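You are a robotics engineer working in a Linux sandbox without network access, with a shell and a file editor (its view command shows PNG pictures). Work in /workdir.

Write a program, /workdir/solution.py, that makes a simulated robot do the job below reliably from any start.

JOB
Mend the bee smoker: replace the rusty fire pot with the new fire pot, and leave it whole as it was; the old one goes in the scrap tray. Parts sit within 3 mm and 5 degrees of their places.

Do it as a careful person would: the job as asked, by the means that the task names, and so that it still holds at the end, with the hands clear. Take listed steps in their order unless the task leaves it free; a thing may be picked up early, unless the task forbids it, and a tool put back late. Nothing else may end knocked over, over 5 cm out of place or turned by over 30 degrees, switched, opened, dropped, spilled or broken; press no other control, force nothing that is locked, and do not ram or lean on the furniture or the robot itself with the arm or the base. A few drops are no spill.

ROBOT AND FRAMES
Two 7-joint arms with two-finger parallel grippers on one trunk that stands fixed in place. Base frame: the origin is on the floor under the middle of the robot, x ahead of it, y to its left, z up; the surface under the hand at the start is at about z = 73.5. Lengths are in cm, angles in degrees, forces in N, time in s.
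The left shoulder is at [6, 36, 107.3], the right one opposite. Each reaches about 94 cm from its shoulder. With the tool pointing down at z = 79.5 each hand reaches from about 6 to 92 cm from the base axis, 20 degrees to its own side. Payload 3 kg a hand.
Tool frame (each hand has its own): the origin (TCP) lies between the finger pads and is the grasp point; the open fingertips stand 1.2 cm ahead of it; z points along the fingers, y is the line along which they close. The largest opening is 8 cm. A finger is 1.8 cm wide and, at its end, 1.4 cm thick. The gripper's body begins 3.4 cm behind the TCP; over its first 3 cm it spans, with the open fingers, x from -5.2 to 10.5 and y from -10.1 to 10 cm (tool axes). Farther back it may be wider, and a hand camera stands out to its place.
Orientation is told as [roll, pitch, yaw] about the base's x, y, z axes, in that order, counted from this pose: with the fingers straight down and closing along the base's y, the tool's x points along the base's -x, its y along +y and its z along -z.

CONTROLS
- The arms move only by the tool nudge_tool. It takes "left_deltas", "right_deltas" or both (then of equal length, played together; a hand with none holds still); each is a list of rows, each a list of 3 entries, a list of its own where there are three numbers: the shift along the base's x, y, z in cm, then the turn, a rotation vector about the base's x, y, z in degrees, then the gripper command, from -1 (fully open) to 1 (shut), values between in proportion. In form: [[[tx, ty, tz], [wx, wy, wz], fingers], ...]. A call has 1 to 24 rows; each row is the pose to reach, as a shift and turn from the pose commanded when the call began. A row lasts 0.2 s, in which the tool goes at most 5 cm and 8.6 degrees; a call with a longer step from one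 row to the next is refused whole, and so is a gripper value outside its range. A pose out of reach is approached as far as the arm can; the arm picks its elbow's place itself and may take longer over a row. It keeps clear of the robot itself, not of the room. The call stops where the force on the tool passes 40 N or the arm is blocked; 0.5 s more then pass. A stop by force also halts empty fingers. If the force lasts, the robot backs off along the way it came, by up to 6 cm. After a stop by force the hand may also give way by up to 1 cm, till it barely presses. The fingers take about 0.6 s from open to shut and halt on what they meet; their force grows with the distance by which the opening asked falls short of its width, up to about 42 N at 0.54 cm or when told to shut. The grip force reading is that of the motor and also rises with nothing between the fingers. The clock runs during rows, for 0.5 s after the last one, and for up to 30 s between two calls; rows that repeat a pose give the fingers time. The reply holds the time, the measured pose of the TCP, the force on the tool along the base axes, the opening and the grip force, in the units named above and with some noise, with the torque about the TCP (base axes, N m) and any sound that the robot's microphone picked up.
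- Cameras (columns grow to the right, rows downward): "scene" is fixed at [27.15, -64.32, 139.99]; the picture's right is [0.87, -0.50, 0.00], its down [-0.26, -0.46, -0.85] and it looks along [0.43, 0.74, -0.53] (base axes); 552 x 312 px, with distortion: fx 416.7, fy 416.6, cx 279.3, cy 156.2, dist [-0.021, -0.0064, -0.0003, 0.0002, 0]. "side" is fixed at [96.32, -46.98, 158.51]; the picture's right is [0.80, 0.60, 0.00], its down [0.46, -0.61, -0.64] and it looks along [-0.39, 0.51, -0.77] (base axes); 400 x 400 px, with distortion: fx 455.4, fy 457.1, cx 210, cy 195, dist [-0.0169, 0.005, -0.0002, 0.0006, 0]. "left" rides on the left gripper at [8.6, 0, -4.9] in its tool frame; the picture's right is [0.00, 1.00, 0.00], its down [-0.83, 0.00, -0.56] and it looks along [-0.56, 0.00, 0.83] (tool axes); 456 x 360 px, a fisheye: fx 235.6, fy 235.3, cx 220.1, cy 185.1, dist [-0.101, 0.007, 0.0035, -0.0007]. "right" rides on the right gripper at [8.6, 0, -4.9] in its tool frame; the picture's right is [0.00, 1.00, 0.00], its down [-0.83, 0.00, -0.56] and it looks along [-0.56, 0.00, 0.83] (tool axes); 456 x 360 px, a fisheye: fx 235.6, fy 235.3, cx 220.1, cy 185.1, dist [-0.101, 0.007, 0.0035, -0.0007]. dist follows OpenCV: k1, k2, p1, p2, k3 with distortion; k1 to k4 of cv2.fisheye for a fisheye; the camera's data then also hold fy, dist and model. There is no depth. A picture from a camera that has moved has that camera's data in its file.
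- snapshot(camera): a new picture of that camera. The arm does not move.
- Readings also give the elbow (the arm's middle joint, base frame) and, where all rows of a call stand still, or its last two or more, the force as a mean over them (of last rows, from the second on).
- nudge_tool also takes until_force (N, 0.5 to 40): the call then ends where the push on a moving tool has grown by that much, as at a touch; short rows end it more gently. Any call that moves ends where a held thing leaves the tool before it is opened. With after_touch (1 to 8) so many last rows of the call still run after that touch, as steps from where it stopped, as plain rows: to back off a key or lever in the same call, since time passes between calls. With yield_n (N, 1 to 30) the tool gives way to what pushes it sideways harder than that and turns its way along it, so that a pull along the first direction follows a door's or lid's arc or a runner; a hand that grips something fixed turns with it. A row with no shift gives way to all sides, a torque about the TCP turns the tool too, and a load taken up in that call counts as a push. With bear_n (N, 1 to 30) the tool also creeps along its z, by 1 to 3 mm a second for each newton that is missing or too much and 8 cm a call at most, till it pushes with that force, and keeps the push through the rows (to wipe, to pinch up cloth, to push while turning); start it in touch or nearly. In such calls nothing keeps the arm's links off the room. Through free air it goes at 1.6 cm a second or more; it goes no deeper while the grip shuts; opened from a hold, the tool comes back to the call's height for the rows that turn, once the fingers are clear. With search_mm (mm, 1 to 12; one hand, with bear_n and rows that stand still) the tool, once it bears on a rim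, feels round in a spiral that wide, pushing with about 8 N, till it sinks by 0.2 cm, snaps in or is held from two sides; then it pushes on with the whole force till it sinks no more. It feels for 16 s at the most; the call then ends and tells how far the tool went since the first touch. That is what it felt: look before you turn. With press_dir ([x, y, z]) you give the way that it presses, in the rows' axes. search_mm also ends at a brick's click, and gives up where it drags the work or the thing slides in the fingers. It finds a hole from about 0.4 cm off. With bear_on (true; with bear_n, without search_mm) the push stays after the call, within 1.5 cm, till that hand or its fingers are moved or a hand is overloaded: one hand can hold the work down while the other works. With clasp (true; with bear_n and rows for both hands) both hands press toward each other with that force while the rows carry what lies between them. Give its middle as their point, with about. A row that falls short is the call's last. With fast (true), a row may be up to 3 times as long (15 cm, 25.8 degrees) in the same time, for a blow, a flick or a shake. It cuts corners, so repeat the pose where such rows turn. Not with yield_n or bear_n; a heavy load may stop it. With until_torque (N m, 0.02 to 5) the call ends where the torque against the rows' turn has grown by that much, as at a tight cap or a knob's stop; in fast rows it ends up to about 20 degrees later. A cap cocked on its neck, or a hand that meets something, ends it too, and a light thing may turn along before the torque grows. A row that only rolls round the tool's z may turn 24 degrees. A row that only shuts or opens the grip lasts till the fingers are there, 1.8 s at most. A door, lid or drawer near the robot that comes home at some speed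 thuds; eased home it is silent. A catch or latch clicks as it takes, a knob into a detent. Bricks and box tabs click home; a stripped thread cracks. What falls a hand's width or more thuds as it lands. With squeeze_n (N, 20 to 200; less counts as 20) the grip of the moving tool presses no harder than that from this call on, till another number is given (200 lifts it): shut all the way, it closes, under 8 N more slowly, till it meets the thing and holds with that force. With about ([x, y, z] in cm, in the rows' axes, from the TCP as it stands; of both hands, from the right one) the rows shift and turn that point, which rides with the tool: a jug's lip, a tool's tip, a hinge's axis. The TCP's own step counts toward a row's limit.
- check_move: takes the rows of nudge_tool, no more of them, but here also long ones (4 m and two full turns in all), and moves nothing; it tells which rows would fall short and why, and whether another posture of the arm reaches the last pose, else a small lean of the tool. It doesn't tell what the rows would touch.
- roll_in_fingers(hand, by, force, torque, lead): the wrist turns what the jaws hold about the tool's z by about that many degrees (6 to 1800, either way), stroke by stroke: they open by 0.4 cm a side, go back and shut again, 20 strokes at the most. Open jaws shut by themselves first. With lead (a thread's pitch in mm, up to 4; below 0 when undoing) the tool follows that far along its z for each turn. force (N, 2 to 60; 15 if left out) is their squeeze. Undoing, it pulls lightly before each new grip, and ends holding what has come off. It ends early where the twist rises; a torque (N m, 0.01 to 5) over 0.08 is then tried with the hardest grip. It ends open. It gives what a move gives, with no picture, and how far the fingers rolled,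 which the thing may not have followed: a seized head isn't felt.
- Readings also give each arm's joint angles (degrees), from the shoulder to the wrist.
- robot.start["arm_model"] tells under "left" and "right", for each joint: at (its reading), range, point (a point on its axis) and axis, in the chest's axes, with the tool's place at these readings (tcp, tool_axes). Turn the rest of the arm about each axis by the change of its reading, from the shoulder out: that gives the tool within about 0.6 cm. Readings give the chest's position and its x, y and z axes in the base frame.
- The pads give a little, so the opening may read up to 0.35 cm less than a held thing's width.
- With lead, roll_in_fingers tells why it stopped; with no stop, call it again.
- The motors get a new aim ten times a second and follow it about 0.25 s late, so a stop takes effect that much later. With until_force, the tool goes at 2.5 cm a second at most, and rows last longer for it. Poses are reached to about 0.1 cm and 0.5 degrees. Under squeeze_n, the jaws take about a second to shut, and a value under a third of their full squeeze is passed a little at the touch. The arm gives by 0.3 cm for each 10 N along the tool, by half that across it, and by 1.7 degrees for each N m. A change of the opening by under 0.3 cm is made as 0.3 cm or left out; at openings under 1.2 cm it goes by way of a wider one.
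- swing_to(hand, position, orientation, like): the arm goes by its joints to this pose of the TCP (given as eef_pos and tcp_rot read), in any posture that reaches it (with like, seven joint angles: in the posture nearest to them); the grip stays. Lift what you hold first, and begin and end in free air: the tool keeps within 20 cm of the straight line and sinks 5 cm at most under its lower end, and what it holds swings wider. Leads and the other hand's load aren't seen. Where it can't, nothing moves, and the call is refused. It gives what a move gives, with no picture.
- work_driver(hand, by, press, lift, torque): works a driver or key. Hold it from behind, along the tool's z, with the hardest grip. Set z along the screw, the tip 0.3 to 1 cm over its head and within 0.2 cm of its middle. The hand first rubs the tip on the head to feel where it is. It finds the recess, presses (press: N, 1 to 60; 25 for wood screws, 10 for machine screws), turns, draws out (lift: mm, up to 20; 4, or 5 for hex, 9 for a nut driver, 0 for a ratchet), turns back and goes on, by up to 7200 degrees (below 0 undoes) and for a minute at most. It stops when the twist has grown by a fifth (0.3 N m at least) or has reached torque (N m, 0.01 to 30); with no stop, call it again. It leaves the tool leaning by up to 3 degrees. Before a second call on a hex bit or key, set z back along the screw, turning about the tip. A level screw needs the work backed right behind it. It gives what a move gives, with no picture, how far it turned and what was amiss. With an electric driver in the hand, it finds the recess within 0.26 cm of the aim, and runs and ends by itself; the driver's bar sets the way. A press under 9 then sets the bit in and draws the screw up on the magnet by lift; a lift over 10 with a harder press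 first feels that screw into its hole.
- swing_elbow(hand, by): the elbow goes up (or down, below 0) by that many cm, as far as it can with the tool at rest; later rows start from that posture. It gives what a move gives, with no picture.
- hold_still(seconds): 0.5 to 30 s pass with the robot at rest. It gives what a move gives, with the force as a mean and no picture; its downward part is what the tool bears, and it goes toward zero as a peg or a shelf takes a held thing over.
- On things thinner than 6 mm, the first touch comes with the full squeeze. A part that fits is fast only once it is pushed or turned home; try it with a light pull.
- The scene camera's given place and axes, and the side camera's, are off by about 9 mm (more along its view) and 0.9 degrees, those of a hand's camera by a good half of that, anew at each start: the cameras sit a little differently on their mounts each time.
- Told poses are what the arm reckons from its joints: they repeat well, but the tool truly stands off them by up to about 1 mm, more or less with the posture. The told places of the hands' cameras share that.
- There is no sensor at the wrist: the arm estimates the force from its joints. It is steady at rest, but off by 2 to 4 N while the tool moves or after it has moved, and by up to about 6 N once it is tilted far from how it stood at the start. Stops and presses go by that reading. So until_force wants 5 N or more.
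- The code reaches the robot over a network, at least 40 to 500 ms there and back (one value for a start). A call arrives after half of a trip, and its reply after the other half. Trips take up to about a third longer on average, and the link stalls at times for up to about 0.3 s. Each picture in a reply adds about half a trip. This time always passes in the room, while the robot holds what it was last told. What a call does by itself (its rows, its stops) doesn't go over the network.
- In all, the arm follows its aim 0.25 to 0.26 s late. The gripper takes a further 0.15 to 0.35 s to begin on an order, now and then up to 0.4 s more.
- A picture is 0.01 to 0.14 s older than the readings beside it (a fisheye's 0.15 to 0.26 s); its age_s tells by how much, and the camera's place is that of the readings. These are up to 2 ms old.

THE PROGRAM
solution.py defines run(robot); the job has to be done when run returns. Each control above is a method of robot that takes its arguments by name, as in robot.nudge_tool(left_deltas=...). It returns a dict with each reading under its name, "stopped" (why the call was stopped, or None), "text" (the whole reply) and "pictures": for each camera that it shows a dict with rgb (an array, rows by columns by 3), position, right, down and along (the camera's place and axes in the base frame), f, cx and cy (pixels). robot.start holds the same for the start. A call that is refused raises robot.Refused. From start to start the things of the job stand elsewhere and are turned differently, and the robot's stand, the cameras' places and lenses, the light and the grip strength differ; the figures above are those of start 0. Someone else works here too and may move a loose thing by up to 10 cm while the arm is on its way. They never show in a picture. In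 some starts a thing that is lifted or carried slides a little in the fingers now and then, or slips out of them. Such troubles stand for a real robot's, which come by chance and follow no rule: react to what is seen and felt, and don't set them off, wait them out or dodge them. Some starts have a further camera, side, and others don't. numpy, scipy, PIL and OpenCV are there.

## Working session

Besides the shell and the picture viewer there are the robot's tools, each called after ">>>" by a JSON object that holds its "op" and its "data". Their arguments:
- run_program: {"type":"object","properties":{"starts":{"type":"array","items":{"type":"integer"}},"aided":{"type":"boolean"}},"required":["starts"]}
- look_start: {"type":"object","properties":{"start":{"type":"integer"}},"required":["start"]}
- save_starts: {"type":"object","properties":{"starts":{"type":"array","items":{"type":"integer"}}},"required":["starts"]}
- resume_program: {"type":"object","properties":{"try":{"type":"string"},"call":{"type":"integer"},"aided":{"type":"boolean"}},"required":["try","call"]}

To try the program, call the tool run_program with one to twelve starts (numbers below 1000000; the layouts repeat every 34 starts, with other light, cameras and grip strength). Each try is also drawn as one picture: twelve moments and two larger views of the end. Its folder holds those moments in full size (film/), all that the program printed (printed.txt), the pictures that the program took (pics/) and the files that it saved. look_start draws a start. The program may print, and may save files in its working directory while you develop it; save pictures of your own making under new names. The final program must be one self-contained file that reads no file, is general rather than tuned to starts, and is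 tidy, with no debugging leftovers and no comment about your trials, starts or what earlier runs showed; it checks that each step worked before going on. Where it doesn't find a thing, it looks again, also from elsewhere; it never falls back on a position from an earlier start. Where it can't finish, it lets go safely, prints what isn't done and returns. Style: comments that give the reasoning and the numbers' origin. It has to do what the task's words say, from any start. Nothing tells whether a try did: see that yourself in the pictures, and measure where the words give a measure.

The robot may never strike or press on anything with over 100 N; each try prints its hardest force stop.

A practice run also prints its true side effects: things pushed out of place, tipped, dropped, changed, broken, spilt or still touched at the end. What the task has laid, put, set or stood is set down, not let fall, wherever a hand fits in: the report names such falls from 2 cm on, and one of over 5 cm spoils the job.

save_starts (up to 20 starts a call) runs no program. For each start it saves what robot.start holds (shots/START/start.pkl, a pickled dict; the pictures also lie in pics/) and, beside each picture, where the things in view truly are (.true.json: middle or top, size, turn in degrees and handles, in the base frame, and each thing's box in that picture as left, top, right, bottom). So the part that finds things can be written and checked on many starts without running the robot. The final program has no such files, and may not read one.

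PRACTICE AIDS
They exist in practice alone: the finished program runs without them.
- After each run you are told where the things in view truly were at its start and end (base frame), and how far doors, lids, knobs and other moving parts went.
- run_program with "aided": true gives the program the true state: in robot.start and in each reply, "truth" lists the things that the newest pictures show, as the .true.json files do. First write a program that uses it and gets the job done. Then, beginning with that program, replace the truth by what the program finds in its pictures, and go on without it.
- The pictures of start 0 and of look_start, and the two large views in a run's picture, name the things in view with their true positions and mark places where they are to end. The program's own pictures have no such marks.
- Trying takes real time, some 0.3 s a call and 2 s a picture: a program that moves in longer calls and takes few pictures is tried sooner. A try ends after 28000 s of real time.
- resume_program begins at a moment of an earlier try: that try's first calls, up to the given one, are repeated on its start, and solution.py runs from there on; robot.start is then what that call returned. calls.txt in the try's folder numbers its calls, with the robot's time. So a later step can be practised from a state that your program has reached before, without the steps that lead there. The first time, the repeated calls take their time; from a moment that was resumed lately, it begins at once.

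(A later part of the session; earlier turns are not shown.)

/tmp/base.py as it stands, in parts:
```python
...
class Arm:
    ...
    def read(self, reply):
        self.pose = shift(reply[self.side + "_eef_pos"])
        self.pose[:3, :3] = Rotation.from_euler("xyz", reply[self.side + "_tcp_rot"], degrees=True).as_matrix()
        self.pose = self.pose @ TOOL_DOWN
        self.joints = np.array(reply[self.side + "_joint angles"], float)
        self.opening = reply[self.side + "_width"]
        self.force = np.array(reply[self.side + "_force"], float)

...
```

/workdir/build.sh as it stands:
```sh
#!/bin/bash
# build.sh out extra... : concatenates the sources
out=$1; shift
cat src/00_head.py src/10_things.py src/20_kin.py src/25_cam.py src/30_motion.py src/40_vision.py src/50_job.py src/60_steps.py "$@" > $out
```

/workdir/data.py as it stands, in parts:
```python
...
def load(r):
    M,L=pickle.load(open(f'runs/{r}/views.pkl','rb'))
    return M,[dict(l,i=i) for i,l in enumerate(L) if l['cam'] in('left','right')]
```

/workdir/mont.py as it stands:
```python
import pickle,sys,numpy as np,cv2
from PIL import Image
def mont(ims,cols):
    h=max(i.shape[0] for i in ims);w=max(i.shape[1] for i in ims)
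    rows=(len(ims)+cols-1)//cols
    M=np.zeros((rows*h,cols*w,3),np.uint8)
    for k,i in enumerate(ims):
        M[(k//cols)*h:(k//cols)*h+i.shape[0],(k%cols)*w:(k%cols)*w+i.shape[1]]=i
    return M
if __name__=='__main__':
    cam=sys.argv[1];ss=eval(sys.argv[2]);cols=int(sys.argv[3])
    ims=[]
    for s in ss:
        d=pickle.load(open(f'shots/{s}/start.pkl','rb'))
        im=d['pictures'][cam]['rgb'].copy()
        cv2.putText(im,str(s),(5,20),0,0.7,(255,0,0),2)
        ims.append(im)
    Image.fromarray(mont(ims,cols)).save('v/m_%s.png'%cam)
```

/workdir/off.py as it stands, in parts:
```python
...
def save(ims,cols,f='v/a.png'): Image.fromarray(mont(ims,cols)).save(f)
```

```bash
cd /workdir && cat src/40_vision.py
```

```text
# ---------------------------------------------------------------- measuring in pictures
# Only the hand cameras are used: they can be brought near, and their errors of mounting can be measured.

# How far a pose may be off, in cm along x, y, z and in degrees about them.
UNTOUCHED = (0.1, 0.1, 0.01, 0.05, 0.05, 0.7)
SLID = (2.0, 2.0, 0.01, 0.05, 0.05, 8.0)
LOOSE = (1.5, 1.5, 1.0, 8.0, 8.0, 8.0)
GRIPPED = (0.4, 0.06, 0.5, 1.5, 6.0, 1.5)     # in the tool's axes: flat pads let it swing about y, not much else
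MOUNTED = (0.5, 0.5, 0.5, 0.6, 0.6, 0.6)      # a hand camera, from the task


def colour_likeness(shade, colour):
    """From 0 to 1: how well these shades (see COLOURS) fit a colour."""
    low, high = np.array(COLOURS[colour], np.float32).T
    inside = np.minimum(shade - low, high - shade) / np.float32([0.3, 0.07, 0.08]) + 0.5
    return np.clip(np.minimum(np.minimum(inside[..., 0], inside[..., 1]), inside[..., 2]), 0, 1)


def sample(image, pixels):
    pixels = pixels.astype(np.float32)
    return cv2.remap(image, pixels, None, cv2.INTER_LINEAR, borderMode=cv2.BORDER_REPLICATE)


class View:
    """A picture of a hand camera, and where the robot stood in it."""

    def __init__(self, picture, arm, arms):
        self.arm, self.tool = arm, arm.pose
        self.focus, self.centre = np.array([picture["f"], picture["fy"]]), np.array([picture["cx"], picture["cy"]])
        self.lens = [*picture["dist"][::-1], 1]
        rgb = cv2.GaussianBlur(picture["rgb"].astype(np.float32), (0, 0), 0.6)
        self.size = np.array(rgb.shape[1::-1])
        self.balls = [np.concatenate(both) for both in zip(*[a.balls() for a in arms])]
        outside = norm(self.balls[0] - place_of(self.pose)) > self.balls[1] + 1.6      # all but the camera itself
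        self.balls = [b[outside] for b in self.balls]
        grid = box(np.arange(42, 100, 2), np.arange(-50, 51, 2), [BENCH])
        bench = sample(rgb, self.pixels(grid)[None])[0][self.shows(grid, [])]
        wooden = (bench[:, 0] > 1.15 * bench[:, 2]) & (bench[:, 0] < 1.4 * bench[:, 1]) & (bench[:, 1] > 60)
        self.image = rgb / (np.median(bench[wooden], 0) if wooden.sum() > 20 else np.float32([185, 155, 110]))
        self.shade = np.log(self.image + 0.08) @ np.float32([[0, 1, 0], [1, -1, -1], [0, 0, 1]])

    @property
    def pose(self):
        return self.tool @ self.arm.mount

    def pixels(self, points):
        local = (points - place_of(self.pose)) @ self.pose[:3, :3]
        off_axis = np.hypot(local[..., 0], local[..., 1]) + 1e-9
        angle = np.arctan2(off_axis, local[..., 2])
        bent = angle * np.polyval(self.lens, np.minimum(angle, 1.3) ** 2)
        return self.centre + self.focus * local[..., :2] * (bent / off_axis)[..., None]

    def within(self, pixels):
        """Whether they lie in the picture and in the fisheye's circle, which is about 230 pixels in radius."""
        return (np.abs(pixels - self.size / 2) < self.size / 2 - 4).all(-1) & (norm(pixels - self.size / 2) < 220)

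    def depth(self, rays, things):
        """How far the camera sees along these rays before the robot or one of the things is in the way."""
        eye, (centres, radii) = place_of(self.pose), self.balls
        along = rays @ (centres - eye).T
        spare = radii ** 2 - norm(centres - eye) ** 2 + along ** 2
        far = np.where((spare > 0) & (along > 0), along - np.sqrt(np.abs(spare)), np.inf).min(-1)
        for thing in things:
            pose = thing.pose
            for solid in thing.solids:
                far = np.minimum(far, solid.distance((eye - place_of(pose)) @ pose[:3, :3], rays @ pose[:3, :3]))
        return far

    def shows(self, points, things):
        offsets = points - place_of(self.pose)
        return self.within(self.pixels(points)) & (self.depth(unit(offsets), things) > norm(offsets) - 0.1)

    def depth_map(self, things):
        """The same for every fourth pixel; 0 outside the fisheye's circle."""
        pixels = np.stack(np.meshgrid(*[np.arange(0, n, 4) for n in self.size]), -1)
        bent = (pixels - self.centre) / self.focus
        table = np.linspace(0, 1.3, 200)
        angle = np.interp(norm(bent), table * np.polyval(self.lens, table ** 2), table)[..., None]
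        rays = np.concatenate([unit(bent) * np.sin(angle), np.cos(angle)], -1) @ self.pose[:3, :3].T
        far = np.minimum(self.depth(rays.reshape(-1, 3), things), 200).reshape(pixels.shape[:2])
        return (far * self.within(pixels)).astype(np.float32)

    def edges(self, thing, things, reach):
        """Looks across the thing's outlines, this many cm each way, for edges that have its colour inside.

        Gives for each visible point of them its place, its normal and its pixels to the cm, and then the
        distance (cm) and the strength (0 to 1) of an edge at each step across.
        """
        pose, eye = thing.pose, place_of(self.pose)
        outlines = [patch.outline((eye - place_of(pose)) @ pose[:3, :3]) for patch in thing.outlines]
        which = np.concatenate([np.full(len(p), k) for k, (p, _) in enumerate(outlines)])
        points = apply(pose, np.concatenate([p for p, _ in outlines]))
        normals = np.concatenate([n for _, n in outlines]) @ pose[:3, :3].T
        seen = self.shows(points + 0.12 * normals - 0.3 * unit(points - eye), things)
        if seen.sum() < 3:
            return None
        points, normals, which = points[seen], normals[seen], which[seen]
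        pixels = self.pixels(points)
        across = (self.pixels(points + 0.01 * normals) - pixels) / 0.01
        scale = norm(across)
        half = int(np.clip(reach * np.median(scale), 4, 45)) + 3
        steps = np.arange(-half, half + 1)
        line = pixels[:, None] + steps[:, None] * unit(across)[:, None]
        colours, shades = sample(self.image, line), sample(self.shade, line)
        slope = norm(colours[:, 2:] - colours[:, :-2])
        before, peak, after = slope[:, 1:-3], slope[:, 2:-2], slope[:, 3:-1]
        place = steps[3:-3] + np.clip((after - before) / (2 * (2 * peak - before - after) + 1e-6), -0.5, 0.5)
        strength = np.clip(peak / 0.15 - 0.3, 0, 1) * (peak > before) * (peak >= after) * self.within(line[:, 3:-3])
        for k, patch in enumerate(thing.outlines):
            if patch.colour is None or patch.mirror:
                strength[which == k] *= 0.4
            else:
                like = colour_likeness(shades[which == k], patch.colour)
                strength[which == k] *= np.clip(1.5 * (np.maximum(like[:, :-6], like[:, 1:-5])
                                                       - np.minimum(like[:, 5:-1], like[:, 6:])), 0.12, 1)
        self.which = which
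        return points, normals, scale, place / scale[:, None], strength


def nudged(pose, pivot, twist):
    """The pose after a small shift and turn, told in the axes of the pivot and about its origin."""
    return pivot @ shift(twist[:3]) @ turn(twist[3:]) @ inverse(pivot) @ pose


def lever(pivot, points, normals):
    """How far the points go along their normals for each cm and degree of a twist about the pivot."""
    axes = pivot[:3, :3]
    return np.concatenate([normals @ axes, np.radians(np.cross(points - place_of(pivot), normals) @ axes)], -1)


def align(views, doubts, things, reach):
    """Shifts things, and cameras on their mounts, till the outlines lie on the edges of the views.

    doubts tells for each thing or arm how far it may be off. Edges count from `reach` cm off at first, and in
    the end only from a pixel or two. Gives for each thing how many points of outline are in sight, and how
    many of them found their edge.
    """
    column = {item: slice(6 * k, 6 * k + 6) for k, item in enumerate(doubts)}
    starts, pivots = {}, {}
    for item in doubts:
        starts[item] = pivots[item] = item.mount if isinstance(item, Arm) else item.local
        if isinstance(item, Thing):
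            pivots[item] = shift(apply(item.local, item.grip[None])[0])
    stiffness = 1 / np.concatenate(list(doubts.values())) ** 2
    twist = np.zeros(len(stiffness))
    for blur in np.concatenate([np.geomspace(reach, 0.06, int(4 + 8 * np.sqrt(reach))), [0.06]]):
        hessian, gradient = np.diag(stiffness), -stiffness * twist
        tally = {item: np.zeros(2) for item in doubts if isinstance(item, Thing)}
        for view in views:
            for thing in things:
                mover = thing if thing in tally else thing.holder
                found = view.edges(thing, things, 2.5 * blur) if mover in tally else None
                if found is None:
                    continue
                points, normals, scale, place, strength = found
                width = np.hypot(blur, 1.2 / scale)
                votes = strength * np.exp(-0.5 * (place / width[:, None]) ** 2)
                total = votes.sum(-1) + 1e-9
                # Neighbouring points share their errors, so it takes about eight to count as one.
                weight = total / (total + 0.25) / (8 * width ** 2 / 4)
                rows = np.zeros((len(points), len(twist)))
                frame = np.eye(4) if mover.holder is None else mover.holder.pose
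                rows[:, column[mover]] = lever(frame @ shift(twist[column[mover]][:3]) @ pivots[mover], points, normals)
                if view.arm in column:
                    rows[:, column[view.arm]] = -lever(view.pose, points, normals)
                hessian = hessian + rows.T @ (rows * weight[:, None])
                gradient = gradient + rows.T @ (weight * (votes * place).sum(-1) / total)
                tally[mover] += len(points), (total > 0.2).sum()
        twist += np.linalg.solve(hessian, gradient)
        for item in doubts:
            setattr(item, "mount" if isinstance(item, Arm) else "local",
                    nudged(starts[item], pivots[item], twist[column[item]]))
    return tally


class Likeness:
    """Tells how well the colours in some views bear out poses of a thing (and of what sits on it)."""

    def __init__(self, views, thing, things):
        group = [thing] + [t for t in things if t.holder is thing]
        self.patches = [(p, np.eye(4) if t is thing else t.local) for t in group for p in t.patches]
        self.views = [(v, v.depth_map([t for t in things if t not in group]),
                       {p.colour: colour_likeness(v.shade, p.colour) for p, _ in self.patches}) for v in views]

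    def __call__(self, poses, step=1):
        """From -1 to 1 for each pose, and near 0 where little is in sight. step leaves out spots, for speed."""
        if len(poses) > 8000:
            return np.concatenate([self(part, step) for part in np.array_split(poses, 2)])
        agreed, seen = np.zeros((2, len(poses)))
        for patch, local in self.patches:
            frames = (poses @ local).astype(np.float32)
            spots = apply(frames, patch.spots[::step].astype(np.float32))
            normals = patch.normals[::step].astype(np.float32) @ np.swapaxes(frames[:, :3, :3], 1, 2)
            for view, depth, likeness in self.views:
                rays, pixels = spots - place_of(view.pose).astype(np.float32), view.pixels(spots)
                far = norm(rays)
                facing = -(rays * normals).sum(-1) / far
                weight = np.clip(2 * facing - 0.2, 0, 1) * (sample(depth, pixels / 4) > far - 1)
                if patch.mirror:
                    weight *= rays[..., 2] / far + 2 * facing * normals[..., 2] > 0.2
                agreed += (weight * (2 * sample(likeness[patch.colour], pixels) - 1)).sum(-1)
                seen += weight.sum(-1)
        return agreed / (seen + 16 / step)


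def distinct(poses, scores, thing, count):
    """The best poses, leaving out each that is much like a better one."""
    marks = apply(poses, np.array([thing.middle, thing.patches[-1].spots.mean(0)]))
    chosen, scores = [], scores.copy()
    while len(chosen) < count and scores.max() > -9:
        chosen.append(np.argmax(scores))
        scores[norm(marks - marks[chosen[-1]]).max(-1) < 3.5] = -9
    return poses[chosen]


def hunt(likeness, thing, poses, doubt):
    """The few poses that fit the colours best: out of the many given, and then bettered by trial and error."""
    poses = poses[np.argsort(-likeness(poses, 5))[:2500]]
    poses = distinct(poses, likeness(poses), thing, 16)
    chance = np.random.default_rng(0)
    for share in (0.8, 0.6, 0.45, 0.3, 0.2):
        twists = chance.normal(size=(len(poses), 60, 6)) * doubt * (1, 1, 1, 1.6, 1.6, 1.6) * share
        twists[:, 0] = 0
        pivots = shift(apply(poses, thing.middle[None]))
        trials = pivots @ shift(twists[..., :3]) @ turn(twists[..., 3:]) @ inverse(pivots) @ poses[:, None]
        scores = likeness(trials.reshape(-1, 4, 4)).reshape(len(poses), -1)
        poses = trials[np.arange(len(poses)), scores.argmax(1)]
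    return distinct(poses, scores.max(1), thing, 4)


def resting(thing, turns, near=None, within=None, heights=(0,)):
    """Poses of the thing, turned in these ways, all over the bench or near a place; it reaches down to the bench
    or stays these heights above it."""
    places = box(np.arange(30, 120, 2.2), np.arange(-66, 67, 2.2), BENCH + np.array(heights))
    if near is not None:
        places = places[norm((places - near)[:, :2]) < within]
    turns = turns @ shift(-thing.middle)
    turns = lift(-apply(turns, thing.skin)[..., 2].min(-1)) @ turns
    return (shift(places)[:, None] @ turns).reshape(-1, 4, 4)
```

```bash
cd /workdir && cat src/50_job.py src/60_steps.py
```

```text
# ---------------------------------------------------------------- the job

HOVER = 6.0                                   # the hand stops this far over a grasp to look at it


def grasps_of(thing, leans):
    """Tool poses in the thing's frame. Knob and pots are round, so the fingers may close across them in any
    direction, and the tool may lean about that direction. Also gives each one's direction and lean."""
    direction, lean = combinations(np.arange(0, 360, 15), leans)
    return shift(thing.grip) @ spin(direction) @ spin(lean, axis=1) @ TOOL_DOWN, direction, lean


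class Job:
    def __init__(self, robot):
        self.robot = robot
        self.arms = [Arm(robot, side, self.listen) for side in ("left", "right")]
        self.smoker, self.nozzle, self.tray, self.leaflet = make_smoker(), make_nozzle(), make_tray(), make_leaflet()
        self.old_pot, self.new_pot = make_pot("rusty fire pot", True), make_pot("new fire pot", False)
        self.things = [self.smoker, self.nozzle, self.old_pot, self.new_pot, self.tray, self.leaflet]

    def listen(self, reply):
        """Takes in the readings of each reply, and notices when a hand has lost what it held."""
        for arm in self.arms:
            arm.read(reply)
        for thing in self.things:
            arm = thing.holder
            if arm and (arm.opening < thing.width / 2 or f"{arm.side} hand): the held thing left" in reply["text"]):
                thing.put(thing.pose)
                raise Trouble(f"the {thing.name} slipped out of the fingers")

    def other(self, arm):
        return self.arms[arm is self.arms[0]]

    def load_of(self, arm):
        return next((t for t in self.things if t.holder is arm), None)

    def room(self, arm=None, near=(), without=()):
        things = [t for t in self.things if t not in without and (arm is None or t.holder is not arm)]
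        return Room(things, None if arm is None else self.other(arm), near)

    # ------------------------------------------------------------ getting about

    def travel(self, arm, goal):
        path = find_way(arm, goal, self.room(arm), self.load_of(arm))
        if path is None:
            raise Trouble(f"no clear way for the {arm.side} hand")
        reply = arm.trace(path, 0.9 if self.load_of(arm) is None else 0.6)
        if reply["stopped"] or gap_between(arm.pose, goal)[0] > 1.5:
            raise Trouble(f"the {arm.side} hand was stopped on its way")

    def camera_stations(self, arm, places, target):
        """Tool poses that put the camera at these places, upright, looking at the target."""
        along = unit(target - places)
        right = unit(np.cross(UP, along))
        camera = shift(places)
        camera[:, :3, :3] = np.stack([right, np.cross(along, right), along], -1)
        return camera @ inverse(arm.mount)

    def go_to_best(self, arm, stations, cost):
        cost = cost + 3 * rate(arm, stations[None], self.room(arm), FULL_OPENING)[0]
        for best in np.argsort(cost)[:4]:
            if np.isfinite(cost[best]) and find_way(arm, stations[best], self.room(arm)) is not None:
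                return self.travel(arm, stations[best])
        raise Trouble(f"no free place for the {arm.side} hand")

    def view_from(self, arm, target, side=0, distance=32, slope=55):
        """Brings the camera about that far from the target, so many degrees round from the arm's own side."""
        d_side, d_distance, d_slope = combinations([-40, -20, 0, 20, 40], [0, 6, 12], [-12, 0, 12, 22])
        angle = bearing(arm.chain.shoulder - target) + arm.chain.inward * side + d_side
        offset = (spin(angle) @ spin(-slope - d_slope, axis=1))[:, :3, 0] * (distance + d_distance)[:, None]
        self.go_to_best(arm, self.camera_stations(arm, target + offset, target),
                        (d_side / 40) ** 2 + (d_distance / 12) ** 2 + (d_slope / 20) ** 2)

    def stand_by(self, arm):
        """Draws the arm back to its own side, from where its camera still has the smoker in sight."""
        target = place_of(self.smoker.pose) + UP * CAN_RIM
        x, y, z = combinations([38, 46], [44, 50, 56], [110, 116])
        places = np.stack([x, -arm.chain.inward * y, z], -1)
        if norm(places - place_of(arm.pose @ arm.mount)).min() > 1:
            self.go_to_best(arm, self.camera_stations(arm, places, target),
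                            want(np.abs(places[:, 1] - target[1]), 60) + (y - 44) / 100 + (z - 110) / 100)

    # ------------------------------------------------------------ choosing grasps and places

    def free_spots(self, thing):
        """A few roomy places on the bare bench, in reach of both arms."""
        x, y = combinations(np.arange(40, 76, 3), np.arange(-36, 37, 3))
        spots = np.stack([x, y, BENCH + 0 * x], -1)
        spots = spots[self.eyes.bare_bench(spots)]
        others = np.concatenate([apply(t.pose, t.skin) for t in self.things if t is not thing and t.local is not None])
        gap = cKDTree(others[:, :2]).query(spots[:, :2])[0]
        reach = np.max([norm((spots - arm.chain.shoulder)[:, :2]) for arm in self.arms], 0)
        cost = 3 * want(gap, 20) + np.maximum(reach - 72, 0) / 20 + norm(spots - place_of(self.smoker.pose)) / 100
        cost[gap < 7] = np.inf
        chosen = []
        while len(chosen) < 4 and np.isfinite(cost).any():
            chosen.append(spots[np.argmin(cost)])
            cost[norm(spots - chosen[-1]) < 9] = np.inf
        if not chosen:
            raise Trouble("no free place on the bench")
        return shift(np.array(chosen))

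    def grasp_cost(self, arm, poses):
        """An upright tool with the camera high up has the best view and the most even hold."""
        return ((180 - tilt_of(poses)) / 60) ** 2 + want((poses @ arm.mount)[..., 2, 3] - poses[..., 2, 3] + 3, 6) + (
            np.abs(arm.chain.to_polar(poses)[..., 5] - 45 * arm.chain.inward) / 300) ** 2

    def plan_drop(self, arm, thing, in_hand, places, free_turn, clear, into):
        """The best of the places, and of the turns about the vertical if those are free, for what the arm holds."""
        index, angle = combinations(range(len(places)), np.arange(0, 360, 15) if free_turn else [0])
        goals = places[index.astype(int)] @ spin(angle)
        tools = goals @ inverse(in_hand)
        cost = rate(arm, np.stack([lift(clear) @ tools, tools]), self.room(arm, into, [thing]), thing.opening)[0]
        cost += np.abs(arm.chain.to_polar(tools)[:, 5] - arm.chain.to_polar(arm.pose)[5]) / 300 + index / 20
        return goals[np.argmin(cost)] if np.isfinite(cost.min()) else None

    def plan_pick(self, thing, places, free_turn, clear_from, clear_to, out_of=(), into=()):
        """The arm and the grasp that suit both where the thing is and one of the places where it is to go."""
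        upright = tilt_of(thing.pose) < 30
        grasps = grasps_of(thing, [0, -12, 12, -25, 25, -40, 40, -55, 55] if upright else
                           [s * a for a in (35, 50, 65, 80, 95, 110) for s in (-1, 1)])[0]
        best = (np.inf, None, None)
        opening = thing.opening
        for arm in self.arms:
            tools = thing.pose @ grasps
            cost = rate(arm, np.stack([lift(max(clear_from, HOVER)) @ tools, tools]),
                        self.room(None, [thing, *out_of]), opening)[0]
            cost += self.grasp_cost(arm, tools) + (np.abs(tools[:, 2, 1]) / 0.3) ** 2
            short = np.argsort(cost)[:40]
            short = short[np.isfinite(cost[short])]
            if not len(short):
                continue
            which, index, angle = combinations(short, range(len(places)), np.arange(0, 360, 30) if free_turn else [0])
            which = which.astype(int)
            tools = places[index.astype(int)] @ spin(angle) @ grasps[which]
            total = cost[which] + self.grasp_cost(arm, tools) + rate(
                arm, np.stack([lift(clear_to) @ tools, tools]), self.room(None, into, [thing]), opening)[0]
            if total.min() < best[0]:
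                best = (total.min(), arm, grasps[which[np.argmin(total)]])
        return best

    def rocking(self, angle):
        """The nozzle tipped toward its spout, about that side of its lower edge, in the smoker's frame."""
        hinge = shift([-3.6, 0, NOZZLE_SEAT])
        return hinge @ spin(-np.asarray(angle, float), axis=1) @ inverse(hinge) @ lift(NOZZLE_SEAT)

    def plan_pull(self):
        """One hand for the knob and one to hold the bellows down, clear of each other."""
        body = self.smoker.pose
        grasps, direction, _ = grasps_of(self.nozzle, [0, -12, 12, -25, 25, -40, 40, -52, 52, -64, 64])
        pulls = np.stack([self.nozzle.pose @ grasps, lift(HOVER) @ self.nozzle.pose @ grasps,
                          body @ self.rocking(12) @ grasps])
        x, y, heading, lean, roll = combinations([7.3, 8.3], [0, -1.6, 1.6], np.arange(-120, 121, 15),
                                                 [25, 40, 55, 68], np.arange(0, 360, 45))
        presses = spin(heading) @ spin(lean, axis=1) @ spin(roll) @ TOOL_DOWN
        presses = body @ shift(np.stack([x, y, BELLOWS_TOP + 0.6 + 0 * x], -1)) @ presses @ lift(-0.6)
        presses = np.stack([lift(1.2) @ presses, lift(HOVER) @ presses])
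        room = self.room(None, [self.smoker, self.nozzle, self.old_pot])
        best = (np.inf,)
        for puller in self.arms:
            holder = self.other(puller)
            pull_cost, pull_track = rate(puller, pulls[:2], room, self.nozzle.opening)
            rock_cost, rock_track = rate(puller, pulls[2:], self.room(None, [self.smoker], [self.nozzle]), 2.2)
            pull_cost = np.maximum(pull_cost, rock_cost) + self.grasp_cost(puller, pulls[0]) / 2
            pull_cost += want(np.abs(np.sin(np.radians(direction))), 0.7)
            pull_balls, pull_radii = puller.chain.balls(np.concatenate([pull_track, rock_track]), self.nozzle.opening)
            press_cost, press_track = rate(holder, presses, room, 0.0)
            press_cost += (x - 7.3) * 0.3 + np.abs(y) * 0.15 + (lean / 100) ** 2 + want(
                (presses[0] @ holder.mount)[:, 2, 3] - presses[0, :, 2, 3] + 6, 8)
            press_balls, press_radii = holder.chain.balls(press_track[0], 0.0)
            big = press_radii > 3
            for k in np.argsort(pull_cost):
                rest = np.flatnonzero(pull_cost[k] + press_cost < best[0])
                for use in (big, slice(None)):          # the big balls first, as they rule out most pairs
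                    gap = gap_of_balls(pull_balls[:, k, None][:, :, use], pull_radii[use],
                                       press_balls[rest][:, use], press_radii[use]).min(0, initial=np.inf)
                    total = pull_cost[k] + press_cost[rest] + 3 * want(gap - 1.5, 4.5)
                    keep = np.argsort(np.where(gap > 2.4, total, np.inf))[:min(40, (gap > 2.4).sum())]
                    rest, total, gap = rest[keep], total[keep], gap[keep]
                if len(rest) and total[0] < best[0]:
                    best = (total[0], puller, grasps[k], inverse(body) @ lift(-1.2) @ presses[0, rest[0]])
                    j=rest[0]; self.note = (pull_cost[k], press_cost[j], gap[0], direction[k], _[k], x[j], y[j], heading[j], lean[j], roll[j])
        return best


    # ------------------------------------------------------------ picking up and setting down

    def look(self, arms, things, tag=""):
        """Measures the things anew. Says whether one of them is no longer about where it was."""
        before = [t.pose for t in things]
        self.eyes.update(arms, things, tag)
        return any(max(np.array(gap_between(a, t.pose)) / (1.5, 12)) > 1 for a, t in zip(before, things))

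    def take(self, arm, thing, grasp, also=()):
        arm.fingers = 1 - 2 * thing.opening / FULL_OPENING
        self.travel(arm, lift(HOVER) @ thing.pose @ grasp)
        if self.look([arm], [thing, *also], "hover"):
            raise Moved(f"the {thing.name} has been moved")
        goal = thing.pose @ grasp
        arm.settle(lift(2.5) @ goal)
        arm.glide(goal, 0.2, until_force=10)
        if gap_between(arm.pose, goal)[0] > 0.5:
            raise Trouble(f"the fingers met something on the way down to the {thing.name}")
        arm.settle(goal)
        self.look([arm], [thing], "grasp")
        arm.set_fingers(0)
        if abs(arm.opening - thing.width + 0.1) > 0.4:
            raise Trouble(f"the fingers missed the {thing.name}")
        thing.put(thing.pose, arm)
        thing.local[1, 3] -= apply(thing.local, thing.grip[None])[0, 1]      # the fingers centre what they take

    def let_go(self, arm):
        thing = self.load_of(arm)
        thing.put(thing.pose)
        arm.set_fingers(thing.opening)
        arm.glide(lift(HOVER) @ arm.pose)

    def bring_over(self, arm, thing, goal, clear, target=None):
        """Brings the held thing over its goal (in the target's frame, if there is one) and lines it up by eye."""
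        def aim():
            return lift(clear) @ (goal if target is None else target.pose @ goal) @ inverse(thing.local)
        self.travel(arm, lift(1) @ aim())
        for _ in range(4):
            if self.look(self.arms, [thing] + ([] if target is None else [target]), "over"):
                self.travel(arm, lift(1) @ aim())
                continue
            far, angle = gap_between(lift(-1) @ arm.pose, aim())
            arm.settle(aim())
            if far < 0.5 and angle < 3:
                return lift(-clear) @ aim()
            arm.settle(lift(1) @ aim())
        raise Trouble(f"the {thing.name} could not be lined up")

    def lower(self, arm, goal, force=6):
        """Straight down till the load bears, or 0.4 cm past the goal. Gives the height left over the goal."""
        for _ in range(3):
            height = arm.pose[2, 3]
            reply = arm.trace([lift(-0.4) @ goal], 0.11, until_force=force)
            # The force reading drifts in motion, so a stop is believed only if the hand will not go on.
            if not reply["stopped"] or arm.pose[2, 3] - goal[2, 3] < 0.25 or height - arm.pose[2, 3] < 0.3:
                break
        return arm.pose[2, 3] - goal[2, 3]

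    def set_down(self, arm, thing, places, into=None):
        near = [] if into is None else [into]
        clear = 2.0 if into is None else 4.0
        goal = self.plan_drop(arm, thing, thing.local, places, True, clear + 1, near)
        if goal is None:
            raise Trouble(f"the {arm.side} hand can't set the {thing.name} down")
        tool = self.bring_over(arm, thing, goal if into is None else inverse(into.pose) @ goal, clear, into)
        left = self.lower(arm, tool)
        print("   set down", thing.name, round(left, 2))
        if left > 1.0:
            raise Trouble(f"the {thing.name} met something before it stood")
        self.let_go(arm)
        self.look([arm], [thing], "left")

    def pick_up(self, thing, places, free_turn, clear_to, out_of=(), into=()):
        clear = CAN_RIM + 1.2 if out_of else 3.0
        cost, arm, grasp = self.plan_pick(thing, places, free_turn, clear, clear_to, out_of, into)
        if arm is None:
            raise Trouble(f"no way to move the {thing.name}")
        print("   pick", thing.name, arm.side, round(cost, 2))
        self.stand_by(self.other(arm))
        self.take(arm, thing, grasp, out_of)
        arm.trace([lift(clear) @ arm.pose], 0.35)
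        return arm

    # ------------------------------------------------------------ the steps

    def take_nozzle_off(self):
        plan = self.plan_pull()
        if len(plan) == 1:
            raise Trouble("the two hands can't both reach the smoker")
        _, puller, grasp, press = plan
        print("   pull", puller.side, np.round(self.note, 1))
        holder = self.other(puller)
        self.stand_by(puller)
        holder.fingers = 1
        self.travel(holder, lift(HOVER) @ self.smoker.pose @ press)
        if self.look(self.arms, [self.smoker, self.nozzle], "press"):
            raise Moved("the smoker has been moved")
        holder.settle(lift(1.5) @ self.smoker.pose @ press)
        holder.glide(lift(-1.2) @ self.smoker.pose @ press, 0.06, until_force=5)
        print("   pressed", round(holder.pose[2, 3] - (self.smoker.pose @ press)[2, 3], 2), holder.force)
        self.take(puller, self.nozzle, grasp, [self.smoker])
        body, held = self.smoker.pose, inverse(self.nozzle.local)
        start = puller.pose @ inverse(body @ self.rocking(0) @ held)
        puller.trace([start @ lift(a / 30) @ body @ self.rocking(a) @ held for a in range(2, 13, 2)], 0.12)
        self.look([puller], [self.smoker, self.nozzle], "rocked")
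        puller.trace([lift(1) @ puller.pose, start @ lift(2.4) @ body @ self.rocking(0) @ held], 0.12)
        puller.trace([start @ lift(HOVER) @ body @ self.rocking(0) @ held], 0.3)
        holder.glide(lift(2) @ holder.pose)
        holder.fingers = -1
        self.stand_by(holder)
        self.look(self.arms, [self.nozzle, self.smoker, self.old_pot], "off")
        self.set_down(puller, self.nozzle, self.free_spots(self.nozzle))

    def scrap_old_pot(self):
        places = (self.tray.pose @ lift(TRAY_FLOOR))[None]
        arm = self.pick_up(self.old_pot, places, True, 5, [self.smoker], [self.tray])
        self.set_down(arm, self.old_pot, places, self.tray)

    def fit_new_pot(self):
        pot, clear = self.new_pot, CAN_RIM - CAN_FLOOR + 1.0
        arm = self.pick_up(pot, (self.smoker.pose @ lift(CAN_FLOOR))[None], True, clear + 1, into=[self.smoker])
        goal = self.plan_drop(arm, pot, pot.local, (self.smoker.pose @ lift(CAN_FLOOR))[None], True, clear + 1,
                              [self.smoker])
        if goal is None:
            raise Trouble("no way to the can")
        tool = self.bring_over(arm, pot, inverse(self.smoker.pose) @ goal, clear, self.smoker)
        left = self.lower(arm, tool)
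        print("   pot in", round(left, 2))
        if left > 1.0:
            raise Trouble("the new pot did not go into the can")
        self.let_go(arm)
        self.look([arm], [pot, self.smoker], "left")

    def put_nozzle_on(self):
        arm = self.pick_up(self.nozzle, (self.smoker.pose @ lift(NOZZLE_SEAT))[None], False, 5.5,
                           into=[self.smoker, self.new_pot])
        tool = self.bring_over(arm, self.nozzle, lift(NOZZLE_SEAT), 4.5, self.smoker)
        arm.settle(lift(1.8) @ tool)
        self.look(self.arms, [self.nozzle, self.smoker], "near")
        for force in (6, 22):
            reply = arm.trace([lift(-1.5) @ tool], 0.04, until_force=force)
            print("   push", round(arm.pose[2, 3] - tool[2, 3], 2), arm.force, "snap" in reply["text"])
        arm.trace([tool], 0.2)
        self.let_go(arm)
        self.look([arm], [self.nozzle, self.smoker], "on")

    def work(self):
        self.eyes.survey()
        for step in (self.take_nozzle_off, self.scrap_old_pot, self.fit_new_pot, self.put_nozzle_on):
            for _ in range(3):
                try:
                    print(step.__name__)
                    step()
                    break
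                except Moved as news:
                    print("MOVED", news)
        for arm in self.arms:
            self.stand_by(arm)
        self.look(self.arms, self.things[:5], "end")


class Moved(Trouble):
    """A thing is not where it was, so the plan has to be made anew."""
```

```bash
cd /workdir && cat aided.py data.py off.py v1.py h1.py l1.py fake.py lay.py mv.py zz.py; ls runs; ls runs/018_start6 runs/018_start6/* | head -60
```

```text
import pickle
NAMES={'smoker':'bee smoker','nozzle':'smoker nozzle','rusty fire pot':'rusty fire pot','new fire pot':'new fire pot','scrap tray':'scrap tray','leaflet':'smoker leaflet'}
MID={'smoker':[3.59,0,6.4],'nozzle':[-0.51,0,6],'rusty fire pot':[0,0,7.25],'new fire pot':[0,0,7.25],'scrap tray':[0,0,1.5]}
LOG=[]
class Eyes:
    def __init__(s,job):
        s.job=job; s.truth={}
        s.note(job.robot.start,'start')
    def note(s,o,tag):
        tr={t['name']:t for t in o.get('truth') or []}; s.truth.update(tr); j=s.job
        for c,p in o['pictures'].items():
            LOG.append(dict(tag=tag,cam=c,pic=p,truth=tr,arms={a.side:dict(pose=a.pose,joints=a.joints,opening=a.opening,mount=a.mount) for a in j.arms},
               things={t.name:(t.pose,t.holder and t.holder.side) for t in j.things if t.local is not None}))
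        return tr
    def bare_bench(s,spots): return spots[:,0]>44
    def set(s,t,tr,tag):
        d=tr.get(NAMES[t.name])
        if d is None or t.name not in MID: return
        if tag=='after': return
        if t.local is not None:
            e=np.array(d['centre'])-apply(t.pose,np.array([MID[t.name]]))[0]
            yw=0 if 'pot' in t.name else wrap(d['yaw']-bearing(t.pose[:3,0]))
            if norm(e)>0.25 or abs(yw)>2 or abs(d['tilt']-tilt_of(t.pose))>1.5: print('      TRUTH',tag,t.name,'held' if t.holder else '',e.round(2),'yaw',round(yw,1),'tilt',d['tilt'],'believed',round(tilt_of(t.pose),1))
        if t.holder is None:
            yaw=bearing(t.pose[:3,0]) if 'pot' in t.name and t.local is not None else d['yaw']
            if d['tilt']<3: t.put(shift(d['centre'])@spin(yaw)@shift(-np.array(MID[t.name])))
        elif norm(e)>0.25 and tag!='rocked':
            g=apply(t.pose,t.grip[None])[0]; m=apply(t.pose,np.array([MID[t.name]]))[0]
            a,b=m-g,np.array(d['centre'])-g
            w=np.degrees(np.cross(unit(a),unit(b)))
            t.put(shift(g+unit(b)*(norm(b)-norm(a)))@turn(w)@shift(-g)@t.pose,t.holder)
    def update(s,arms,things,tag=''):
        tr={}
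        for a in arms: tr.update(s.note(s.job.robot.snapshot(camera=a.side),tag))
        for t in s.job.things:
            if t in things or t.local is None or (t.holder is None and t.name not in('nozzle','rusty fire pot')): s.set(t,tr,tag)
    def survey(s):
        j=s.job
        for t in j.things: s.set(t,s.truth,'start')
        for arm in j.arms:
            j.stand_by(arm)
        s.update(j.arms,j.things,'standby')
        for arm in j.arms:
            j.stand_by(j.other(arm))
            for side,dist,slope in ((-45,30,55),(35,28,70),(0,30,40)):
                j.view_from(arm,place_of(j.smoker.pose)+UP*14,side,dist,slope)
                s.update([arm],j.things,'calib')
        j.old_pot.put(j.smoker.pose@lift(CAN_FLOOR))
class Spy:
    def __init__(s,r): s.r=r; s.start=r.start; s.Refused=r.Refused; s.n=0
    def __getattr__(s,k):
        def f(**kw):
            o=getattr(s.r,k)(**kw); s.n+=1
            h=[l for l in o['text'].split('\n') if 'heard' in l]
            if h or (o['stopped'] and 'until_force' not in kw): print('      call',s.n,'t',o.get('clock'),o['stopped'],h)
            return o
        return f
def after(job,names):
    try:
        for arm in job.arms:
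            arm.fingers=-1
            if not job.load_of(arm): arm.glide(lift(max(0,108-arm.pose[2,3]))@arm.pose)
        for arm in job.arms: job.stand_by(arm)
        job.eyes.update(job.arms,[],'after')
        for n in names:
            for arm in job.arms:
                job.stand_by(job.other(arm))
                for side,dist,slope in ((-45,34,60),(35,30,65)):
                    try:
                        job.view_from(arm,np.array(job.eyes.truth[NAMES[n]]['centre']),side,dist,slope)
                        job.eyes.update([arm],[],'after')
                    except Trouble as t: print(t)
    except Trouble as t: print(t)
def run(robot):
    job=Job(Spy(robot))
    try: job.work()
    except Trouble as t:
        print('TROUBLE',t)
        job.eyes.update(job.arms,job.things,'trouble')
        after(job,[n for n in NAMES if n in str(t)][:1] or ['smoker'])
    finally:
        pickle.dump((robot.start['arm_model'],LOG),open('views.pkl','wb'))
import pickle,glob,os,numpy as np
NAMES={'smoker':'bee smoker','nozzle':'smoker nozzle','rusty fire pot':'rusty fire pot','new fire pot':'new fire pot','scrap tray':'scrap tray','leaflet':'smoker leaflet'}
MID={'smoker':[3.59,0,6.4],'nozzle':[-0.51,0,6],'rusty fire pot':[0,0,7.25],'new fire pot':[0,0,7.25],'scrap tray':[0,0,1.5]}
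def runs(pat='01[3678]'):
    return sorted(os.path.dirname(f)[5:] for f in glob.glob(f'runs/{pat}_*/views.pkl'))
def load(r):
    M,L=pickle.load(open(f'runs/{r}/views.pkl','rb'))
    return M,[dict(l,i=i) for i,l in enumerate(L) if l['cam'] in('left','right')]
# offline harness
import subprocess,time,sys
subprocess.run(['./build.sh','/tmp/base.py']); exec(compile(open('/tmp/base.py').read(),'/tmp/base.py','exec'))
from data import *
from PIL import Image
from mont import mont
np.set_printoptions(suppress=True,linewidth=200,precision=2)
START=pickle.load(open('shots/0/start.pkl','rb'))
class R0: start=START
def make_things():
    return {t.name:t for t in [make_smoker(),make_nozzle(),make_pot('rusty fire pot',True),make_pot('new fire pot',False),make_tray(),make_leaflet()]}
def make_arms(M,L):
    R0.start=dict(START,arm_model=M)
    arms={s:Arm(R0,s,None) for s in('left','right')}
    for s,a in arms.items(): a.mount=L[0]['arms'][s].get('mount0',L[0]['arms'][s]['mount'])
    return arms
def set_arms(arms,l):
    for s,a in arms.items():
        d=l['arms'][s]; a.pose,a.joints,a.opening=d['pose'],d['joints'],d['opening']
def view_of(arms,l):
    set_arms(arms,l); v=View(l['pic'],arms[l['cam']],list(arms.values())); v.l=l; return v
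def true_pose(name,d):
    if name=='leaflet': return shift(d['centre'])@spin(d['yaw']+90)@shift([-9.65,0,-13.3])
    P=shift(d['centre'])@spin(d['yaw'])@shift(-np.array(MID[name]))
    return P
def first_truth(L,tags=('start','standby','calib')):
    tr={}
    for l in L:
        if l['tag'] in tags:
            for k,v in l['truth'].items(): tr.setdefault(k,v)
    return tr
def overlay(v,things,sc=2,crop=None,size=None,label=''):
    im=cv2.resize(v.l['pic']['rgb'],None,fx=sc,fy=sc,interpolation=cv2.INTER_CUBIC)
    for t in things:
        f=v.edges(t,things,0.2)
        if f is None: continue
        p,n,s,pl,st=f; tot=(st*np.exp(-.5*(pl/np.hypot(.06,1.2/s)[:,None])**2)).sum(-1)
        for (u,w),g in zip((v.pixels(p)+.5)*sc-.5,tot):
            cv2.circle(im,(int(u*8),int(w*8)),8,(0,255,0) if g>0.2 else (0,80,255),-1,cv2.LINE_AA,3)
    if crop is not None:
        c,half=crop; u,w=(v.pixels(np.array([c]))[0]*sc).astype(int); h=int(half*235*sc/norm(c-place_of(v.pose)))
        im=cv2.warpAffine(im,np.array([[size/2/h,0,size/2-u*size/2/h],[0,size/2/h,size/2-w*size/2/h]]),(size,size),flags=cv2.INTER_CUBIC)
    im=im[::-1,::-1].copy()
    cv2.putText(im,f"{label} {v.l['i']} {v.l['tag']} {v.l['cam']}",(5,15),0,0.5,(255,0,0),1)
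    return im
def save(ims,cols,f='v/a.png'): Image.fromarray(mont(ims,cols)).save(f)
exec(open('off.py').read())
M,L=load(sys.argv[1]); arms=make_arms(M,L); T=make_things(); tr=first_truth(L)
for n in('smoker','new fire pot','scrap tray'):
    if NAMES[n] in tr: T[n].put(true_pose(n,tr[NAMES[n]]))
T['nozzle'].put(T['smoker'].pose@lift(NOZZLE_SEAT),T['smoker'])
th=[t for t in T.values() if t.local is not None]
t0=time.time(); V=[view_of(arms,l) for l in L if l['tag'] in('start','standby','calib')]; print(time.time()-t0)
P0={t:t.pose for t in th}; m0={a:a.mount for a in arms.values()}
d={t:SLID for t in th if t.holder is None}; d.update({a:MOUNTED for a in arms.values()})
t0=time.time(); ta=align(V,d,th,1.0); print(time.time()-t0,{k.name:v for k,v in ta.items()})
for t in th: print(t.name,place_of(t.pose)-place_of(P0[t]),rotvec_between(P0[t],t.pose))
for a in m0: e=inverse(m0[a])@a.mount; print(a.side,place_of(e),rotvec_between(np.eye(4),e))
save([overlay(v,th,4,(place_of(T['smoker'].pose)+UP*12,14),640) for v in V[-6:]],3)
exec(open('off.py').read())
# coarse hunts from the first views only
for r in runs(sys.argv[1]):
    M,L=load(r); arms=make_arms(M,L); T=make_things(); tr=first_truth(L)
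    V=[view_of(arms,l) for l in L if l['tag'] in('start','standby')]
    T['smoker'].put(np.eye(4)); T['nozzle'].put(lift(NOZZLE_SEAT),T['smoker']); known=[T['nozzle']]
    out=r
    for n,yaws in(('smoker',range(0,360,30)),('leaflet',range(-40,41,10)),('scrap tray',range(0,180,20)),('new fire pot',[0])):
        t=T[n]; t0=time.time(); lk=Likeness(V,t,known+[t]); c=hunt(lk,t,resting(t,spin(list(yaws))),SLID); sc=lk(c)
        t.put(c[0]); known.append(t)
        out+=f' | {n[:6]} {sc}'
        if NAMES[n] in tr:
            P=true_pose(n,tr[NAMES[n]]); e=norm(place_of(c)-place_of(P)); out+=f' e={e[0]:.1f}'+('' if e[0]<2.5 else f' BAD {e}')
            if n=='smoker': out+=f' {wrap(bearing(c[0,:3,0])-bearing(P[:3,0])):.0f}deg'
        else: out+=f' {t.centre[:2].round()}'
    print(out,round(time.time()-t0,1),flush=True)
exec(open('off.py').read())
mounts=pickle.load(open('mounts.pkl','rb')); ims=[]
for r in ['016_start19','018_start12','018_start20','018_start14']:
    M,L=load(r); arms=make_arms(M,L); T=make_things(); tr=first_truth(L); t=T['leaflet']
    for k,s in enumerate(('left','right')): arms[s].mount=nudged(arms[s].mount,arms[s].mount,mounts[r][6*k:6*k+6])
    t.put(true_pose('leaflet',tr['smoker leaflet']))
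    for l in [l for l in L if l['tag'] in('calib','standby')][1::3]:
        v=view_of(arms,l)
        s,y=np.meshgrid(np.linspace(36,-4,400),np.linspace(25,-25,500),indexing='ij')
        P=np.stack([s*19.3/32.8,y,s*26.5/32.8],-1); im=sample(l['pic']['rgb'],v.pixels(apply(t.pose,P)))
        cv2.rectangle(im,(40,32),(460,360),(0,255,0),1); ims.append(im)
save(ims,3)
import pickle,json,glob,time,sys
class Eyes:
    def __init__(s,job): pass
    def bare_bench(s,spots): return spots[:,0]>42
class FakeRobot:
    def __init__(s,n):
        s.start=pickle.load(open(f'shots/{n}/start.pkl','rb'))
        s.T={}
        for f in glob.glob(f'shots/{n}/pics/*.true.json'):
            for t in json.load(open(f))['things']: s.T[t['name']]=t
def fakejob(n):
    r=FakeRobot(n); j=Job(r); T=r.T
    def P(t,off=0): return shift([*t['centre'][:2],BENCH])@spin(t['yaw'])@shift([off,0,0])
    j.smoker.put(P(T['bee smoker'],-3.75)); j.nozzle.put(j.smoker.pose@lift(NOZZLE_SEAT)); j.old_pot.put(j.smoker.pose@lift(CAN_FLOOR))
    j.new_pot.put(P(T['new fire pot'])); j.tray.put(P(T['scrap tray']) if 'scrap tray' in T else shift([65,25,BENCH]))
    return j
if __name__=='__main__':
  for n in eval(sys.argv[1]):
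    j=fakejob(n); t=time.time()
    b=j.plan_pull()
    s='%2d pull %.2f '%(n,b[0])+((b[1].side[0]+' '+str(np.round(j.note,1).tolist())) if np.isfinite(b[0]) else 'NONE')
    spots=j.free_spots(j.nozzle); j.nozzle.put(spots[0])
    def d(b,th): return '%.2f %s %2.0f'%(b[0],b[1].side[0],180-tilt_of(b[2])) if b[1] else 'NONE'
    b=j.plan_pick(j.old_pot,(j.tray.pose@lift(TRAY_FLOOR))[None],True,14,5,[j.smoker],[j.tray]); s+=' | old '+d(b,0)
    j.old_pot.put(j.tray.pose@lift(TRAY_FLOOR))
    b=j.plan_pick(j.new_pot,(j.smoker.pose@lift(CAN_FLOOR))[None],True,3,14,[],[j.smoker]); s+=' | new '+d(b,0)
    j.new_pot.put(j.smoker.pose@lift(CAN_FLOOR))
    b=j.plan_pick(j.nozzle,(j.smoker.pose@lift(NOZZLE_SEAT))[None],False,3,6,[],[j.smoker,j.new_pot]); s+=' | noz '+d(b,0)
    print(s,spots[0,:2,3],'%.0fs'%(time.time()-t),flush=True)

def run(robot):
    job=Job(Spy(robot)); rng=np.random.default_rng(int(abs(robot.start['left_eef_pos'][0])*100))
    def tip(arm,thing,a):
        arm.glide(lift(3)@arm.pose)
        p=place_of(arm.pose); arm.glide(shift(p)@turn(arm.pose[:3,1]*a)@shift(-p)@arm.pose)
        thing.put(thing.pose); arm.set_fingers(8)
    try:
        job.eyes.survey()
        job.set_down=lambda arm,thing,places,into=None:(job.travel(arm,lift(6)@job.plan_drop(arm,thing,thing.local,places,True,6,[])@inverse(thing.local)),tip(arm,thing,rng.choice([-35,35])))
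        job.take_nozzle_off()
        arm=job.pick_up(job.new_pot,job.free_spots(job.new_pot),True,5)
        job.set_down(arm,job.new_pot,job.free_spots(job.new_pot))
    except Trouble as t:
        print('TROUBLE',t)
    try:
        job.eyes.update(job.arms,[],'trouble')
        after(job,['new fire pot','nozzle'])
    finally:
        pickle.dump((robot.start['arm_model'],LOG),open('views.pkl','wb'))
import pickle,sys,numpy as np,cv2
from PIL import Image
from mont import mont
M,L=pickle.load(open(sys.argv[1]+'/views.pkl','rb'))
if len(sys.argv)==2:
    print([(i,l['tag'],l['cam'][0]) for i,l in enumerate(L)]); sys.exit()
idx=eval(sys.argv[2]); sc=float(sys.argv[3]); cols=int(sys.argv[4])
ims=[]
for i in idx:
    im=cv2.resize(L[i]['pic']['rgb'],None,fx=sc,fy=sc,interpolation=cv2.INTER_CUBIC)
    cv2.putText(im,f"{i} {L[i]['tag']} {L[i]['cam']}",(5,20),0,0.6,(255,0,0),2); ims.append(im)
Image.fromarray(mont(ims,cols)).save('v/a.png')
import pickle,sys,numpy as np,cv2
from PIL import Image
from mont import mont
from cam import *
# zz.py name halfsize_cm px cols run:idx ...
name,half,px,cols=sys.argv[1],float(sys.argv[2]),int(sys.argv[3]),int(sys.argv[4])
ims=[];C={}
for a in sys.argv[5:]:
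    r,ii=a.split(':')
    if r not in C: C[r]=pickle.load(open('runs/'+r+'/views.pkl','rb'))[1]
    for i in eval('['+ii+']'):
        if i>=len(C[r]): continue
        l=C[r][i];p=l['pic']
        if name not in l['truth']: continue
        c=np.array(l['truth'][name]['centre']);uv=proj(p,c);h=int(half*p['f']/np.linalg.norm(c-p['position']))
        u,v=int(uv[0]),int(uv[1])
        o=cv2.resize(zoom(p['rgb'],(u-h,v-h,u+h,v+h),px/2/h,grid=0),(px,px))[::-1,::-1].copy()
        cv2.putText(o,f"{r} {i} {l['tag']}",(5,15),0,0.5,(0,0,255),1);ims.append(o)
Image.fromarray(mont(ims,cols)).save('v/a.png')
003_start19
004_start19
005_start19
006_start12
006_start9
007_start12
008_start12
008_start17
008_start20
009_start12
009_start17
010_start17
011_start12
012_start0
013_start0
013_start9
014_start12
014_start19
014_start9
015_start0
015_start2
015_start7
015_start9
016_start19
016_start2
016_start21
016_start31
016_start32
016_start33
017_start1
017_start19
017_start21
017_start3
017_start4
017_start5
018_start10
018_start11
018_start12
018_start13
018_start14
018_start15
018_start16
018_start17
018_start18
018_start20
018_start6
018_start8
runs/018_start6/calls.txt
runs/018_start6/film.png
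runs/018_start6/printed.txt
runs/018_start6/solution.py
runs/018_start6/views.pkl

runs/018_start6:
calls.txt
film
film.png
pics
printed.txt
solution.py
views.pkl

runs/018_start6/film:
00_0s.png
01_14s.png
02_19s.png
03_35s.png
04_48s.png
05_61s.png
06_68s.png
07_86s.png
08_93s.png
09_108s.png
10_119s.png
11_128s.png

runs/018_start6/pics:
000_left.json
000_left.png
000_right.json
000_right.png
000_scene.json
000_scene.png
000_side.json
000_side.png
004_left.json
004_left.png
005_right.json
005_right.png
008_left.json
008_left.png
010_left.json
010_left.png
013_left.json
013_left.png
017_right.json
017_right.png
020_right.json
020_right.png
022_right.json
022_right.png
026_left.json
026_left.png
027_right.json
027_right.png
032_left.json
032_left.png
```

View /workdir/start0/pics/000_scene.png

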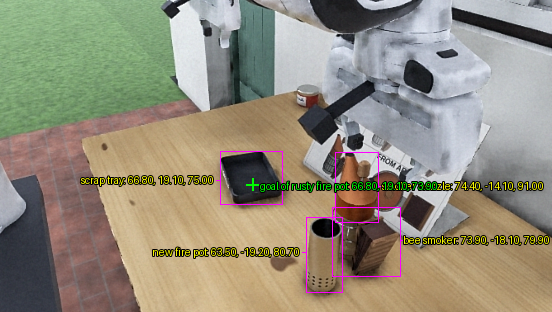

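```bash
cd /workdir && cat > m2.py <<'E'
exec(open('off.py').read())
# montage of views: m2.py "run:idx,idx run:idx" scale cols
ims=[]
for a in sys.argv[1].split():
    r,ii=a.split(':'); M,L=load(r)
    sel=[l for l in L if l['tag'] in ii.split(',')] if ii[0].isalpha() else [l for l in L if l['i'] in eval('['+ii+']')]
    for l in sel:
        sc=float(sys.argv[2]); im=cv2.resize(l['pic']['rgb'],None,fx=sc,fy=sc,interpolation=cv2.INTER_CUBIC)[::-1,::-1].copy()
        cv2.putText(im,f"{r} {l['i']} {l['tag']} {l['cam']}",(5,15),0,0.5,(255,0,0),1); ims.append(im)
save(ims,int(sys.argv[3]))
E
export OMP_NUM_THREADS=1 OPENBLAS_NUM_THREADS=1; python3 m2.py "018_start6:start,standby 018_start12:start,standby 018_start20:start,standby" 1 4
```

```text
(no output)
```

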